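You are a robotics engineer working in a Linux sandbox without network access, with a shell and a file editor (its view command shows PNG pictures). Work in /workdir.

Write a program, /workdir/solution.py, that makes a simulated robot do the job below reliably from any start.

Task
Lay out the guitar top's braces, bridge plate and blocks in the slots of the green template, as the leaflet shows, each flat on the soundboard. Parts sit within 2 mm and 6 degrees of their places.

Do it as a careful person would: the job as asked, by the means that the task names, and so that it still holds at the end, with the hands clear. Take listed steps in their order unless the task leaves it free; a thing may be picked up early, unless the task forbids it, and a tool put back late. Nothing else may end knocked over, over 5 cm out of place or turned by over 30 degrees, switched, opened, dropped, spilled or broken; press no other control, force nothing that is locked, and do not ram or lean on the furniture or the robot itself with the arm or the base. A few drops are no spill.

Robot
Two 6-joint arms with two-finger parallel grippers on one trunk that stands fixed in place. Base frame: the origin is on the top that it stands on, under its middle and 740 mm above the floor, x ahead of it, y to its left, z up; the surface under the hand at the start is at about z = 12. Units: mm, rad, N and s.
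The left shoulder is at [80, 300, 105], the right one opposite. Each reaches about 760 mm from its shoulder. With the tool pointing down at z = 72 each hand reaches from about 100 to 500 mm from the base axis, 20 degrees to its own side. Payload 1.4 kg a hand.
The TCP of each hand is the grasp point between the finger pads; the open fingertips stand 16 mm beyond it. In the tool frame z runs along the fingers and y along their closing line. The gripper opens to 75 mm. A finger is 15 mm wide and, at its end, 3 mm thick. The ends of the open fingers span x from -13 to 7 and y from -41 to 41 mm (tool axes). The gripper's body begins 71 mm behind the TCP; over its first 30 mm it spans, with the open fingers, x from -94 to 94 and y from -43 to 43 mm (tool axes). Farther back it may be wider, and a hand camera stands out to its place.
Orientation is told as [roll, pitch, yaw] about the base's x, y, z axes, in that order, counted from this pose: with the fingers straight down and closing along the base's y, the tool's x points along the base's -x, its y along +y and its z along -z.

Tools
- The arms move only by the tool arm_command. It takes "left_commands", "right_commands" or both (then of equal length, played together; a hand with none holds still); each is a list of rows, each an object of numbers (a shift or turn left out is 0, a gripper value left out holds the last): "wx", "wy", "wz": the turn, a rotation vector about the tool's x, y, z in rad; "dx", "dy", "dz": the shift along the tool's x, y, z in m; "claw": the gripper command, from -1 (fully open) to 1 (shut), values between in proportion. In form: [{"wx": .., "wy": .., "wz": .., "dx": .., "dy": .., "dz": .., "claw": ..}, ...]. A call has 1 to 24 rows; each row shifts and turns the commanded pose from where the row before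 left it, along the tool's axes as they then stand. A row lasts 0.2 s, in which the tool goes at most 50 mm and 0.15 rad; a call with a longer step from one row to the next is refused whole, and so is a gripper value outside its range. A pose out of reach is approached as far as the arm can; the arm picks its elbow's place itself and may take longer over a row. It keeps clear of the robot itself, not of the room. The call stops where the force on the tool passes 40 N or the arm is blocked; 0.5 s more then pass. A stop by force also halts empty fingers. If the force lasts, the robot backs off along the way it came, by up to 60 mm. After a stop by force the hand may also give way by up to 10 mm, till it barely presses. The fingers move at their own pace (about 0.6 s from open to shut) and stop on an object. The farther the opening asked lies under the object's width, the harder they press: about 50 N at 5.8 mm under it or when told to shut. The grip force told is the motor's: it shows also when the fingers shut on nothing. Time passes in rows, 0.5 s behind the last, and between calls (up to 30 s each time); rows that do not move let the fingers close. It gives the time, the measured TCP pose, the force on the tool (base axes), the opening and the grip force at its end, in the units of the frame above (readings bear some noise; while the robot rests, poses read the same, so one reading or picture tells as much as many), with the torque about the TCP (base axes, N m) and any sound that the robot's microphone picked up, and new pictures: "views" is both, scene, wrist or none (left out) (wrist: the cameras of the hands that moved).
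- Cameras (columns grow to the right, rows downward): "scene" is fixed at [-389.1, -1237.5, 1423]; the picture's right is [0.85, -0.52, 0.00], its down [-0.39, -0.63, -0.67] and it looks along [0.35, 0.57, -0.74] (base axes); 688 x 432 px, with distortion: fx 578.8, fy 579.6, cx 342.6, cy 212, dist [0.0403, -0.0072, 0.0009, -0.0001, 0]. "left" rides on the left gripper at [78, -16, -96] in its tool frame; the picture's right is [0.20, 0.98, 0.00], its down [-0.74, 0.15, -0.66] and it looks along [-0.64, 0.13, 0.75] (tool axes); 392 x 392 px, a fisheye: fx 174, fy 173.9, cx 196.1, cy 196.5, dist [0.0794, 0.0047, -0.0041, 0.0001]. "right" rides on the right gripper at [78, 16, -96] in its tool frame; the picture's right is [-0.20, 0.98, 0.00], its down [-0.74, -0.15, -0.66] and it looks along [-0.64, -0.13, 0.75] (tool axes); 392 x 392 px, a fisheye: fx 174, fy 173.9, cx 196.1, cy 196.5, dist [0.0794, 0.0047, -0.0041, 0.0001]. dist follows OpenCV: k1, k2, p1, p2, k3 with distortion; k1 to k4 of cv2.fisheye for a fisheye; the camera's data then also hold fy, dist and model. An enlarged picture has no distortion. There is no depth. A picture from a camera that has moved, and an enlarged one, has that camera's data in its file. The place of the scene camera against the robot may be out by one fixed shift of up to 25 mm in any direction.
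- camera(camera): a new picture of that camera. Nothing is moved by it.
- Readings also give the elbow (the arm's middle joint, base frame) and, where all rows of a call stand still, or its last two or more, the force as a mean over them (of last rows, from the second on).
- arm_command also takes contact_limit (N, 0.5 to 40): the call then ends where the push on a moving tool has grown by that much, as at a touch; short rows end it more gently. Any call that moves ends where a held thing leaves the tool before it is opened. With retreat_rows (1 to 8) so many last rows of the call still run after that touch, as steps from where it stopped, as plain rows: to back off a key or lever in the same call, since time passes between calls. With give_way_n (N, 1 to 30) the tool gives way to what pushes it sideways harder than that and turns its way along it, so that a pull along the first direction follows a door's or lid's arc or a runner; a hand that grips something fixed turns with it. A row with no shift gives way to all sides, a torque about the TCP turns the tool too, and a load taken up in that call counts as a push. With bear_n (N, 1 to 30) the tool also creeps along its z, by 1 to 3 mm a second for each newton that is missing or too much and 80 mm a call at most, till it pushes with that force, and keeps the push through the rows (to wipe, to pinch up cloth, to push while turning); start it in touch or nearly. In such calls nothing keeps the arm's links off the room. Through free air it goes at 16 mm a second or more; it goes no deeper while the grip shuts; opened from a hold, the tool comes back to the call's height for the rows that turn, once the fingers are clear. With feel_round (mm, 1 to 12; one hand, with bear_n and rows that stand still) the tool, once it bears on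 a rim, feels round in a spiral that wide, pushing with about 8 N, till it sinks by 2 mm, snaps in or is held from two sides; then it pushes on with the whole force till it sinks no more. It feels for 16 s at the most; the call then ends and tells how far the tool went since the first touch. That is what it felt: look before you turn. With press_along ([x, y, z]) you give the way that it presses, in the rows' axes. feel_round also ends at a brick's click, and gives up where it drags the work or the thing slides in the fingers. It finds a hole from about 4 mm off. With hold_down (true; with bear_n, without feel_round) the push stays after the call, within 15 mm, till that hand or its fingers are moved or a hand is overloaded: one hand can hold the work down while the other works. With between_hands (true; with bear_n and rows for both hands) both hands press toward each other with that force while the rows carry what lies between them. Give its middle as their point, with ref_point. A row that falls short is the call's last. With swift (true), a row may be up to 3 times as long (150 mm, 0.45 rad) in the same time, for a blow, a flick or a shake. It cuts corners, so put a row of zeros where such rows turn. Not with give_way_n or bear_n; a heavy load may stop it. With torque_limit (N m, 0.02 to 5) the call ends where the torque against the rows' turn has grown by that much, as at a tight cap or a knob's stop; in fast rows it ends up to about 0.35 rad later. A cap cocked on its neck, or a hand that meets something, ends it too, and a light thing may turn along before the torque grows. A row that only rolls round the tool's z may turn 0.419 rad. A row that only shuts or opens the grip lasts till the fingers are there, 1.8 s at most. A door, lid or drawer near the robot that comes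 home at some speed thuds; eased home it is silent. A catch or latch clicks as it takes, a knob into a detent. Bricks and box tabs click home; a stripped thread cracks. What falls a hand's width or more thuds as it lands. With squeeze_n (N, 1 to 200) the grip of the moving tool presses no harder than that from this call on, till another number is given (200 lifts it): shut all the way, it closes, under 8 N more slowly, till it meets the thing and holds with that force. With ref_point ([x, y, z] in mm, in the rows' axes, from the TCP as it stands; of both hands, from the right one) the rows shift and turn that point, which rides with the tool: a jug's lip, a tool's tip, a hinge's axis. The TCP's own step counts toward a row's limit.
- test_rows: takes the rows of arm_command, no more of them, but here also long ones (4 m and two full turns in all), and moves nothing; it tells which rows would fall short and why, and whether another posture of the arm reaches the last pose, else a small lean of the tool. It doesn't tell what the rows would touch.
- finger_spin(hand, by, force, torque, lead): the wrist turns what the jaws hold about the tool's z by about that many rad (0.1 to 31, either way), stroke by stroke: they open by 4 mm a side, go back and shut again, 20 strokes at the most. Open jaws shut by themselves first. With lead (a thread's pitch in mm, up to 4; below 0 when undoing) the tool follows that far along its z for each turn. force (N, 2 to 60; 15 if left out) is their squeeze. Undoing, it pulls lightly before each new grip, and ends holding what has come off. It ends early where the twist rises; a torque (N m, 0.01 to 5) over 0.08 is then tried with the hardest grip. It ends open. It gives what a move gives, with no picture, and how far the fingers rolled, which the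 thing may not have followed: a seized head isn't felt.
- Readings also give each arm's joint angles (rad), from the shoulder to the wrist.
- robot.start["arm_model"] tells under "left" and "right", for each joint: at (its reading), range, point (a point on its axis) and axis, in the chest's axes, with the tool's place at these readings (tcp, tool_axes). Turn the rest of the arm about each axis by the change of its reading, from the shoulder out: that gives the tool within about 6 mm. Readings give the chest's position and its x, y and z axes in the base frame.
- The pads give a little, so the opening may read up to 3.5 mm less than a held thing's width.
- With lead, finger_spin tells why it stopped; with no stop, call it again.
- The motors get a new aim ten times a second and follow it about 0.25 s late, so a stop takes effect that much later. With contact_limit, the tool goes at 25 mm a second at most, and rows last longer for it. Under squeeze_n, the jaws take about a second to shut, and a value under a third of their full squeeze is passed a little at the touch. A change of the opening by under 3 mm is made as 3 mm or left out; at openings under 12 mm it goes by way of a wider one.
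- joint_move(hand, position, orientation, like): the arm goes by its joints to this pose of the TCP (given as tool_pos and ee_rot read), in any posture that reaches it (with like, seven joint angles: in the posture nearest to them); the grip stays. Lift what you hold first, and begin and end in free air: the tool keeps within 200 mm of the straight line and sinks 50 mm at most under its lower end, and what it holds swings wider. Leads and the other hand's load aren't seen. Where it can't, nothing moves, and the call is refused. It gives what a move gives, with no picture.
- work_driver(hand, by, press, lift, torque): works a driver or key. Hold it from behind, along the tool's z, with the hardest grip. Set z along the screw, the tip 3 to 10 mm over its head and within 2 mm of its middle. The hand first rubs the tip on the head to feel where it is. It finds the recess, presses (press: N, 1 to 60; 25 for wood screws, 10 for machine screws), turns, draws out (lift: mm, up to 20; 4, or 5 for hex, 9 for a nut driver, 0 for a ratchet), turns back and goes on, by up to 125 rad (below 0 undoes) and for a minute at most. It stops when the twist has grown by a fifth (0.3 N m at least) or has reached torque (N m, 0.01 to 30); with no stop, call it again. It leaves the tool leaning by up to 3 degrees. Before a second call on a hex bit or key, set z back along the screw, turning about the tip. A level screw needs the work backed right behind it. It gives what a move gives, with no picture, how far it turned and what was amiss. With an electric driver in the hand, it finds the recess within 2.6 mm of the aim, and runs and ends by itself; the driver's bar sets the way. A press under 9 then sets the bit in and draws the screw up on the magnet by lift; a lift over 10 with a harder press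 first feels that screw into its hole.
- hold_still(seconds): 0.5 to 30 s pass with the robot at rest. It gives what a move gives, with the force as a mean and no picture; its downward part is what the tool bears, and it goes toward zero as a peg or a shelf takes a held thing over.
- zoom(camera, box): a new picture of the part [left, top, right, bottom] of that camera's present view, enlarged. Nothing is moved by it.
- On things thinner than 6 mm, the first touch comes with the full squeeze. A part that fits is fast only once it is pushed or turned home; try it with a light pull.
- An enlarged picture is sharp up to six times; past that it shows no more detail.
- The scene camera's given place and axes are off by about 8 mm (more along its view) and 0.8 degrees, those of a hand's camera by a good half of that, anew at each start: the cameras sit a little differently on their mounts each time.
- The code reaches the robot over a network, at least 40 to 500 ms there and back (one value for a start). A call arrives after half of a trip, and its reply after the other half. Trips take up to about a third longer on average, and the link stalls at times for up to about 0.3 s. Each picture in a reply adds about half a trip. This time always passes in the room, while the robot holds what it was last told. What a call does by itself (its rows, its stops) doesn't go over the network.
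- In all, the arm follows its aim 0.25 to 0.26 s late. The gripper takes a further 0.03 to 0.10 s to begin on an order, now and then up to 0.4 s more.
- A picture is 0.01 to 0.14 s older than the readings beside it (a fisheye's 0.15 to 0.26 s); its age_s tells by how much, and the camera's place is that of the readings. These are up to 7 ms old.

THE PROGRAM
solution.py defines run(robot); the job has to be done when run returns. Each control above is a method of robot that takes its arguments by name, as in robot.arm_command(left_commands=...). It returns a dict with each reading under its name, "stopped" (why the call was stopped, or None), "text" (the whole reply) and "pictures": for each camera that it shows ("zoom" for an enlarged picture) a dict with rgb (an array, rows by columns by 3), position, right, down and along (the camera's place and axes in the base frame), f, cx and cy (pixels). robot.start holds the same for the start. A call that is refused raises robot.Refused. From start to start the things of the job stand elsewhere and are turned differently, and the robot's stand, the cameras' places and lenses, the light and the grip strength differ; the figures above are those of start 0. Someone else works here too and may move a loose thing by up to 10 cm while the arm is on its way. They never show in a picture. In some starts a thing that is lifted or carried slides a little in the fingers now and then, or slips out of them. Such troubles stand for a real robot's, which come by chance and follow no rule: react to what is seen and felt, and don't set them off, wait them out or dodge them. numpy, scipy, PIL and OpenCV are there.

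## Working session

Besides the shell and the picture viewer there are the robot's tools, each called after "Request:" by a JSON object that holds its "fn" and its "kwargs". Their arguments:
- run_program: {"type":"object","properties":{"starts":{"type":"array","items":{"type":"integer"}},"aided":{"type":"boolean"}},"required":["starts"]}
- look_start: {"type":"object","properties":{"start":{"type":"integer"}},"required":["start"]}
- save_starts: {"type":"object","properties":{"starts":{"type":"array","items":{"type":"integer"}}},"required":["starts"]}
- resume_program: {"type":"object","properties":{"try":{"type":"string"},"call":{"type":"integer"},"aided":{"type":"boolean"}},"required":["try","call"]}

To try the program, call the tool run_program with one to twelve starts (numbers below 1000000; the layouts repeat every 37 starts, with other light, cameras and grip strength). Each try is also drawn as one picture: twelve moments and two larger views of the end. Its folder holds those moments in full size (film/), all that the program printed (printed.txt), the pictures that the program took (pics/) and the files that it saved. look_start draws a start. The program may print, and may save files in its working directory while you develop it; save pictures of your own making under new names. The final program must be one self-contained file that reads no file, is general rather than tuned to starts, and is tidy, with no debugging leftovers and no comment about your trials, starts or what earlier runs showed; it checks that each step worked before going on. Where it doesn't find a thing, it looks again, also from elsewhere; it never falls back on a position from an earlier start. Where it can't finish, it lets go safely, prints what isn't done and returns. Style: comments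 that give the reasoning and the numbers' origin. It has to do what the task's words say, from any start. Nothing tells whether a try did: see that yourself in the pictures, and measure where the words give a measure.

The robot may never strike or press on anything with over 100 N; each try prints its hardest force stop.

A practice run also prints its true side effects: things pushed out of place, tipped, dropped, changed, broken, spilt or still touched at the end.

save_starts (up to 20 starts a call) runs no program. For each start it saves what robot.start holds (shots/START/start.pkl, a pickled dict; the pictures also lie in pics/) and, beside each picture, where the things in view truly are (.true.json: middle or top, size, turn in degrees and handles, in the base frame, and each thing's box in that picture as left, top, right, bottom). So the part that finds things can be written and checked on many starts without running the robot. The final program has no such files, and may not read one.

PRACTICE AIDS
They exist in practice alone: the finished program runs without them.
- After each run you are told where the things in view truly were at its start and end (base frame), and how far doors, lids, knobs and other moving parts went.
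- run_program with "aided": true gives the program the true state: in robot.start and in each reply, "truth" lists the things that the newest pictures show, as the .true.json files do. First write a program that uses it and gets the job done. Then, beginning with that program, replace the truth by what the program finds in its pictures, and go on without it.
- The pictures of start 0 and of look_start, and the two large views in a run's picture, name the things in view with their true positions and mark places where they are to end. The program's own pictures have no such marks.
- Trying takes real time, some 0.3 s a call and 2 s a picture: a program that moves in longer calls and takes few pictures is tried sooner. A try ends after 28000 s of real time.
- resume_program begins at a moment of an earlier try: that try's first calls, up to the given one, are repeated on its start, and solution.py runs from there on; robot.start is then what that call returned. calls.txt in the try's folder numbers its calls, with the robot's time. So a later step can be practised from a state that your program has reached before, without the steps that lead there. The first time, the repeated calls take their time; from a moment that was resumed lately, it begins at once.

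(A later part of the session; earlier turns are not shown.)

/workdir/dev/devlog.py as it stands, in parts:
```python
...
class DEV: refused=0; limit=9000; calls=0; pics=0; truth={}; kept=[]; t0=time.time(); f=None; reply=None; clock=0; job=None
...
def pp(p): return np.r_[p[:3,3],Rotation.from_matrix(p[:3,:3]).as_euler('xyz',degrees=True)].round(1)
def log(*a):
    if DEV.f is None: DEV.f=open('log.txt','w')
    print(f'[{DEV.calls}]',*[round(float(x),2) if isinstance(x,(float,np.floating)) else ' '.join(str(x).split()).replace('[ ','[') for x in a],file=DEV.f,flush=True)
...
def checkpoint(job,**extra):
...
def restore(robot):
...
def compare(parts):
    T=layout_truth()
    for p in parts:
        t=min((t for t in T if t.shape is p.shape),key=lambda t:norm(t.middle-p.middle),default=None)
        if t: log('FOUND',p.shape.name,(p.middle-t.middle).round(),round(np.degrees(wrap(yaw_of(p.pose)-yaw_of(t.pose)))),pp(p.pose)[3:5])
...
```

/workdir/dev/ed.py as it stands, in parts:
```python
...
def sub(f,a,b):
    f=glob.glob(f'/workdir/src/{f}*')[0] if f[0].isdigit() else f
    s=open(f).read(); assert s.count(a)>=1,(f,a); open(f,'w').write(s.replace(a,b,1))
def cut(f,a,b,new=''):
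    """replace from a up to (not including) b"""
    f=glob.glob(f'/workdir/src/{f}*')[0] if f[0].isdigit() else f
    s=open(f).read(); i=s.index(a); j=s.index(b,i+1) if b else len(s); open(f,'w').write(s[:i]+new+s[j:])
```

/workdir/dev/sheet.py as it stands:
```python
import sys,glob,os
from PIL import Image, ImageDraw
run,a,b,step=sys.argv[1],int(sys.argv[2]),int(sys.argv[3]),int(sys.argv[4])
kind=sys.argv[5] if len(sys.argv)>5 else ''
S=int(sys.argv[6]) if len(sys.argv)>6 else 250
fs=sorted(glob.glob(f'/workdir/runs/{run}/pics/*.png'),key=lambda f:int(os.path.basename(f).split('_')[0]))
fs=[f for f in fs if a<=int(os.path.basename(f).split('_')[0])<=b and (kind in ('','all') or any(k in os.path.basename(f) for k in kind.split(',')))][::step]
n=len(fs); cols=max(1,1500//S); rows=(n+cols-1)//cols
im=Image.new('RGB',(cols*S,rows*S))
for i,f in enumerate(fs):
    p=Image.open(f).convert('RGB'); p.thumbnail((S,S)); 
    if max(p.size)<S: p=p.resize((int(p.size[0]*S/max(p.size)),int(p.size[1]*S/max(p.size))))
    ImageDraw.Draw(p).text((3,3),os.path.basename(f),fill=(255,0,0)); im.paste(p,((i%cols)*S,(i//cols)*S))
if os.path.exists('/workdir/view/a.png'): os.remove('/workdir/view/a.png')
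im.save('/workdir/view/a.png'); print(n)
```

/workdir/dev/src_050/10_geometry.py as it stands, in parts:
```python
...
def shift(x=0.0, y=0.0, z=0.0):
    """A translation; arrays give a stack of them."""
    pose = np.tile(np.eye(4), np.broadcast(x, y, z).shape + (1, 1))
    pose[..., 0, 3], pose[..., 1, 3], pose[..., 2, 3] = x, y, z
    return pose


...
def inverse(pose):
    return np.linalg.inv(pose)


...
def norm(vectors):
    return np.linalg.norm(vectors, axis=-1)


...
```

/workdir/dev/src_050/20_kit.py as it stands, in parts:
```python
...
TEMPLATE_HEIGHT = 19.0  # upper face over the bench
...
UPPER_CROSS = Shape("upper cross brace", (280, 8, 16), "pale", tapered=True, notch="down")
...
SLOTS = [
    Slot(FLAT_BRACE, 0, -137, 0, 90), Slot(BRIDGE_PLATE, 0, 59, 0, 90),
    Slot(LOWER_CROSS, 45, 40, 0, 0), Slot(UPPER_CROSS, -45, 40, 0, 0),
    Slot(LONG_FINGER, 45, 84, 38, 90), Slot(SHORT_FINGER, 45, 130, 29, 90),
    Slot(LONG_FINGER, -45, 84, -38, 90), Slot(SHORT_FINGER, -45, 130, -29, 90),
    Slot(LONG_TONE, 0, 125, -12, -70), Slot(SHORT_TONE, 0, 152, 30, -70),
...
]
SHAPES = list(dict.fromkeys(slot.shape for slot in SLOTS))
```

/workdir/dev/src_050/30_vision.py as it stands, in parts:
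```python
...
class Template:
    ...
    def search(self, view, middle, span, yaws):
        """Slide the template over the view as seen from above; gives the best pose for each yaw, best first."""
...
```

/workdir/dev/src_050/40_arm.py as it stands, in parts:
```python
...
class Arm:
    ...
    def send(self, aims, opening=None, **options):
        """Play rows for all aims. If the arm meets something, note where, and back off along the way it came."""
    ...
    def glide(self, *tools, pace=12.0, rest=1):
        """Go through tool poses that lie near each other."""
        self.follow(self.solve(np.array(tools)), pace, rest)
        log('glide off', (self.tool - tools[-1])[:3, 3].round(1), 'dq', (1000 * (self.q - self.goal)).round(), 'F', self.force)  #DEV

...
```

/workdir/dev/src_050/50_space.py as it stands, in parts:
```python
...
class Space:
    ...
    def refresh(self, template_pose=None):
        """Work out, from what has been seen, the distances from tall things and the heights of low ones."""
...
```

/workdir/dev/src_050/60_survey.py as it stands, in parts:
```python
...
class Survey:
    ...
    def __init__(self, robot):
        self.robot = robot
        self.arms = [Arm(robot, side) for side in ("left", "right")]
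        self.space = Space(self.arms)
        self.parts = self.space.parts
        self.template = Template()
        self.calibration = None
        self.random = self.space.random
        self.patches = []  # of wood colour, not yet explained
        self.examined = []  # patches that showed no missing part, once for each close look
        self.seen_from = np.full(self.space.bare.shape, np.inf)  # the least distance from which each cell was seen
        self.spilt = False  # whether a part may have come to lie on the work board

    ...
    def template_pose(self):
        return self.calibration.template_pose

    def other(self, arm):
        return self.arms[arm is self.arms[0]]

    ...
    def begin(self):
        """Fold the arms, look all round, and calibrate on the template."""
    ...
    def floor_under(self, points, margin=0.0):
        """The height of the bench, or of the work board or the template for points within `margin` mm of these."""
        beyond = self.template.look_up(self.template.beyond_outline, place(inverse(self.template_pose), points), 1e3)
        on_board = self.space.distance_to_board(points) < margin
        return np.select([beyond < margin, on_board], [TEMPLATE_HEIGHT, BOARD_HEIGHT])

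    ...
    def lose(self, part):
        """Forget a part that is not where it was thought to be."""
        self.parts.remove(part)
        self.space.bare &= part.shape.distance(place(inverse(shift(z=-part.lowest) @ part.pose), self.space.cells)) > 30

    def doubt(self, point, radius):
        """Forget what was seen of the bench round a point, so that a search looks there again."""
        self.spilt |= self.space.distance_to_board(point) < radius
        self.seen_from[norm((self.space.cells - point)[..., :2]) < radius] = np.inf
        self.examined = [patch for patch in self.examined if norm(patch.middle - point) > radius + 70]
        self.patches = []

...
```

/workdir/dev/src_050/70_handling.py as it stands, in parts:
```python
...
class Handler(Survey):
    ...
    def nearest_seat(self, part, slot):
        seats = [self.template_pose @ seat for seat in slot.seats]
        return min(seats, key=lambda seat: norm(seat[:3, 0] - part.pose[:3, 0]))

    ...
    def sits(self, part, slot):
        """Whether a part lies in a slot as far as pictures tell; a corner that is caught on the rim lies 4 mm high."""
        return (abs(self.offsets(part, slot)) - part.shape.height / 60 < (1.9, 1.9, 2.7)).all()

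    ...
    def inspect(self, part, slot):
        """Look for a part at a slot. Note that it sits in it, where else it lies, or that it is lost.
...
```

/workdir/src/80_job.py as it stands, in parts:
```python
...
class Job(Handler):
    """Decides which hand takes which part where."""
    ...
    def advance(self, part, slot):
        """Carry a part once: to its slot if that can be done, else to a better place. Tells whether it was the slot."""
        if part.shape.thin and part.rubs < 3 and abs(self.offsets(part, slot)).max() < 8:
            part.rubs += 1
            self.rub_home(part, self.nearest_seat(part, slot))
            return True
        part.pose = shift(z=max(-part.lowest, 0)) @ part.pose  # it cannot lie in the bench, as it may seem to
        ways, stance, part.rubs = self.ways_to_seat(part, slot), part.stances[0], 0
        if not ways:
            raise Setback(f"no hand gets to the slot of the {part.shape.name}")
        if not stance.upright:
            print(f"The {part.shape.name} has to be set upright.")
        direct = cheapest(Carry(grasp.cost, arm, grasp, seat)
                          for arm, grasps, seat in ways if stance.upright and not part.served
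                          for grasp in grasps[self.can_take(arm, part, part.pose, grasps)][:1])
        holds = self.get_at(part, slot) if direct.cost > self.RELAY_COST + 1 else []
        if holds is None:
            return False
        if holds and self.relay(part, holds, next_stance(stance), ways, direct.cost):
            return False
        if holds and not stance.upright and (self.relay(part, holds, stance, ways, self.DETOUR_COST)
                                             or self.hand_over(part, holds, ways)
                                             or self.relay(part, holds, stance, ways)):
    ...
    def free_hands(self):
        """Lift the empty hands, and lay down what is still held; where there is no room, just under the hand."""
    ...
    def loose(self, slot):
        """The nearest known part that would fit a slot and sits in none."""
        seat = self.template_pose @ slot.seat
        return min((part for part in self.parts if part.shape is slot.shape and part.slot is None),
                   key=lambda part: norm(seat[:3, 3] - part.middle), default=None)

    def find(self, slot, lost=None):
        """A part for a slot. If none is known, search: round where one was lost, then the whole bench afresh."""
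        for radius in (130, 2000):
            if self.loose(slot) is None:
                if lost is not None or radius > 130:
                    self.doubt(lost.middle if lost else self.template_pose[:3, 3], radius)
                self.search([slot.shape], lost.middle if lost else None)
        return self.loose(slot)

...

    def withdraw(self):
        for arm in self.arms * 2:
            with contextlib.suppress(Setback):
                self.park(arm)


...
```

View /workdir/view/a.png

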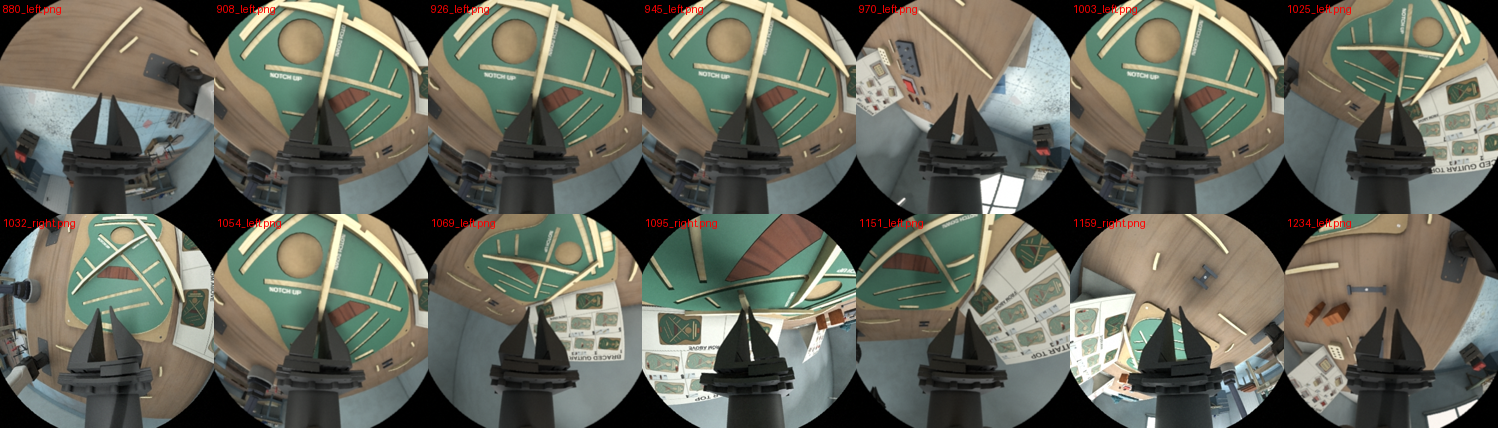

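```bash
cd /workdir; ls runs/050_start106/film | tr '\n' ' '; ls runs/050_start106/pics/*_{left,right}.png | xargs -n1 basename | sort -n | tail -12 | tr '\n' ' '; python dev/sheet.py 050_start106 2900 3000 3 left,right 375
```

```text
00_0s.png 01_103s.png 02_285s.png 03_686s.png 04_1051s.png 05_1612s.png 06_2577s.png 07_3167s.png 08_3895s.png 09_4788s.png 10_5886s.png 11_6971s.png 3039_left.png 3043_left.png 3049_right.png 3052_right.png 3056_left.png 3060_left.png 3066_right.png 3070_right.png 3073_right.png 3076_right.png 3079_right.png 3082_right.png 4
```

View /workdir/view/a.png

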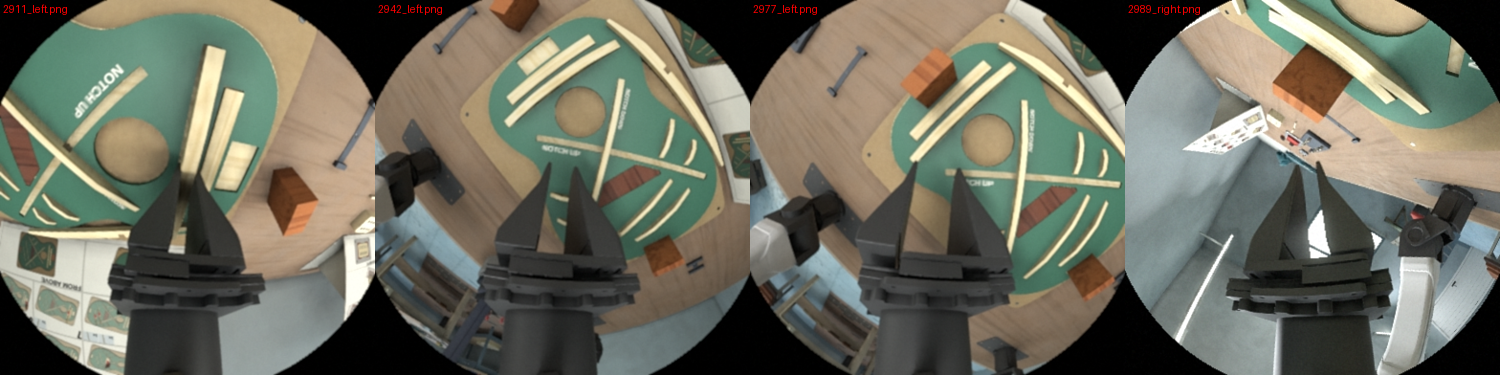

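```bash
cd /workdir; python --version; cat dev/devlog.py | head -90; cat build.py; cat dev/e23.py; cat dev/ed.py; grep -n "lose(\|\.doubt(\|\.find(" src/*
```

```text
Python 3.13.15
import pickle,time,traceback,copy,os,sys,json
np.set_printoptions(suppress=True,linewidth=200,precision=2)
class DEV: refused=0; limit=9000; calls=0; pics=0; truth={}; kept=[]; t0=time.time(); f=None; reply=None; clock=0; job=None
def tw(p): return to_twist(p)*[1,1,1,57.3,57.3,57.3]
def pp(p): return np.r_[p[:3,3],Rotation.from_matrix(p[:3,:3]).as_euler('xyz',degrees=True)].round(1)
def log(*a):
    if DEV.f is None: DEV.f=open('log.txt','w')
    print(f'[{DEV.calls}]',*[round(float(x),2) if isinstance(x,(float,np.floating)) else ' '.join(str(x).split()).replace('[ ','[') for x in a],file=DEV.f,flush=True)
def keep(tag,*a):
    def slim(x):
        if isinstance(x,(list,tuple)): return [slim(y) for y in x]
        if isinstance(x,View): return {'view':{k:v for k,v in x.__dict__.items() if k in('size','focal','centre','lens','dist','pose','gripper','side','q','opening','tool','number')}}
        if isinstance(x,Shape): return {'shape':x.name}
        if isinstance(x,Fit): return {'fit':x.__dict__}
        return x
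    with open('kept.pkl','ab') as f: pickle.dump((tag,DEV.calls,slim(a)),f)
class Spy:
    def __init__(s,robot):
        s.r=robot; s.start=robot.start; s.Refused=robot.Refused; s.see(robot.start)
    def see(s,r):
        DEV.reply=r; DEV.clock=r.get('clock',DEV.clock)
        for n,p in (r.get('pictures') or {}).items(): p['number']=f'{DEV.calls:03d}_{n}'; DEV.pics+=1; os.makedirs('my',exist_ok=True); cv2.imwrite('my/'+p['number']+'.png',p['rgb'][...,::-1])
        t=r.get('truth')
        if t:
            t=t if isinstance(t,list) else t.get('things',[])
            DEV.last_truth=t
    def __getattr__(s,name):
        def call(**kw):
            if time.time()-DEV.t0>DEV.limit or os.path.exists('/workdir/STOP'): raise RuntimeError('real time is up')
            try: r=getattr(s.r,name)(**kw)
            except s.Refused as e:
                DEV.refused+=1; log('REFUSED',str(e)[:300])
                if DEV.refused>30: raise RuntimeError('too many refusals')
                raise
            DEV.calls+=1; s.see(r)
            if r.get('stopped'): log('STOPPED',r['stopped'][:200])
            if 'sound' in r.get('text','').lower() or 'heard' in r.get('text','').lower(): log('SOUND',[l for l in r['text'].splitlines() if 'sound' in l.lower() or 'heard' in l.lower()])
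            return r
        return call
def wrap(angle): return (angle + np.pi) % (2 * np.pi) - np.pi
def dev_wrap(fn):
    def wrapped(robot):
        DEV.t0=time.time(); c0=time.process_time()
        pickle.dump(robot.start,open('start.pkl','wb'))
        try: fn(Spy(robot))
        except Exception: log(traceback.format_exc()); print(traceback.format_exc()[-900:])
        finally: log('end: pics',DEV.pics,'clock',DEV.clock,'real',time.time()-DEV.t0,'cpu',time.process_time()-c0)
    return wrapped
def true_parts(truth):
    out=[]
    for t in truth:
        for s in SHAPES:
            if s.name==t['name']:
                out.append(Part(s,flat_pose(*t['centre'][:2],max(0,t['centre'][2]-s.height/2),np.radians(t['yaw'])+(np.pi/2 if s.wood=='red' else 0)))); out[-1].truth=t
    return out
def checkpoint(job,**extra):
    class P(pickle.Pickler):
        def persistent_id(s,o):
            if isinstance(o,Spy): return ('robot',)
            if isinstance(o,Shape): return ('shape',o.name)
            if isinstance(o,Slot): return ('slot',SLOTS.index(o))
            if isinstance(o,type) and globals().get(o.__name__) is o and o.__module__==Spy.__module__: return ('class',o.__name__)
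    os.makedirs('cp',exist_ok=True)
    with open(f'cp/{DEV.calls}.pkl','wb') as f: P(f).dump((job,extra,DEV.calls,DEV.clock))
    open('cp/index.txt','a').write(f'{DEV.calls} {DEV.clock} {DEV.reply["left_tool_pos"][0]} {DEV.reply["right_tool_pos"][0]}\n'); log('CHECKPOINT')
def load_checkpoint(path,robot):
    class U(pickle.Unpickler):
        def persistent_load(s,p):
            return robot if p[0]=='robot' else [x for x in globals().values() if isinstance(x,Shape) and x.name==p[1]][0] if p[0]=='shape' else SLOTS[p[1]] if p[0]=='slot' else globals()[p[1]]
    r=U(open(path,'rb')).load(); r[0].__dict__.setdefault('draws',collections.Counter()); r[0].space.__dict__.setdefault('slack',np.zeros(r[0].space.bare.shape))
    return r
def restore(robot):
    import glob
    st=robot.start
    if st['clock']<1: return None,None
    best=[]
    for f in sorted(glob.glob('/workdir/runs/*/cp/index.txt'))[::-1]:
        for l in open(f):
            n,c,a,b=l.split(); best.append((round(abs(float(c)-st['clock'])/10+abs(float(a)-st['left_tool_pos'][0])+abs(float(b)-st['right_tool_pos'][0]),3),len(best),f.replace('index.txt',n+'.pkl')))
    d,_,path=min(best); job,extra,DEV.calls,_=load_checkpoint(path,robot); log('restored',path,d); job.__class__=Job; return job,extra
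def layout_truth():
    import glob,re
    s=int(re.search(r'start(\d+)',os.getcwd()).group(1))%37; T={}
    for f in glob.glob(f'/workdir/shots/{s}/pics/*.true.json'):
        for t in json.load(open(f))['things']:
            if 'centre' in t: T[t['name'],tuple(t['centre'])]=t
    return true_parts(list(T.values()))
def compare(parts):
    T=layout_truth()
    for p in parts:
"""python build.py [experiment.py] -> solution.py ; python build.py final -> without the DEV lines"""
import glob,sys,re
text=''.join(open(f).read() for f in sorted(glob.glob('/workdir/src/*.py')))
arg=sys.argv[1] if len(sys.argv)>1 else ''
if arg=='final':
    text=''.join(l for l in text.splitlines(True) if '#DEV' not in l)
else:
    text+='\n'+open('/workdir/dev/devlog.py').read()
    if arg: text+='\n'+open(arg).read()
    text+='\nrun=dev_wrap(run)\n'
compile(text,'solution.py','exec')
open('/workdir/solution.py','w').write(text); print(len(text.splitlines()),'lines')
def run(robot):
    job=restore(robot)[0]; job.space.refresh(job.template_pose)
    slot=job.open_slots()[0]; part=job.loose(slot)
    for k in range(3):
        log('=====',pp(part.pose))
        try:
            for slack in (0,10,20):
                if job.draw_nearer(part,slack): break
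            else: break
        except Setback as e:
            log('SETBACK',e); job.free_hands(); job.lose(part); job.doubt(part.middle,130); n=len(job.parts); job.search([part.shape],part.middle); part=job.parts[n]
    log('=====',pp(part.pose))
import glob
def sub(f,a,b):
    f=glob.glob(f'/workdir/src/{f}*')[0] if f[0].isdigit() else f
    s=open(f).read(); assert s.count(a)>=1,(f,a); open(f,'w').write(s.replace(a,b,1))
def cut(f,a,b,new=''):
    """replace from a up to (not including) b"""
    f=glob.glob(f'/workdir/src/{f}*')[0] if f[0].isdigit() else f
    s=open(f).read(); i=s.index(a); j=s.index(b,i+1) if b else len(s); open(f,'w').write(s[:i]+new+s[j:])
src/60_survey.py:149:        fit = self.template.find(views, self.template_pose, doubt)
src/60_survey.py:312:    def lose(self, part):
src/70_handling.py:368:            self.lose(part)
src/80_job.py:158:                    self.lose(part)
src/80_job.py:259:                    self.doubt(lost.middle if lost else self.template_pose[:3, 3], radius)
src/80_job.py:267:            part = self.find(slot, part)
src/80_job.py:283:                self.lose(part)
src/80_job.py:296:                self.find(slot)
```

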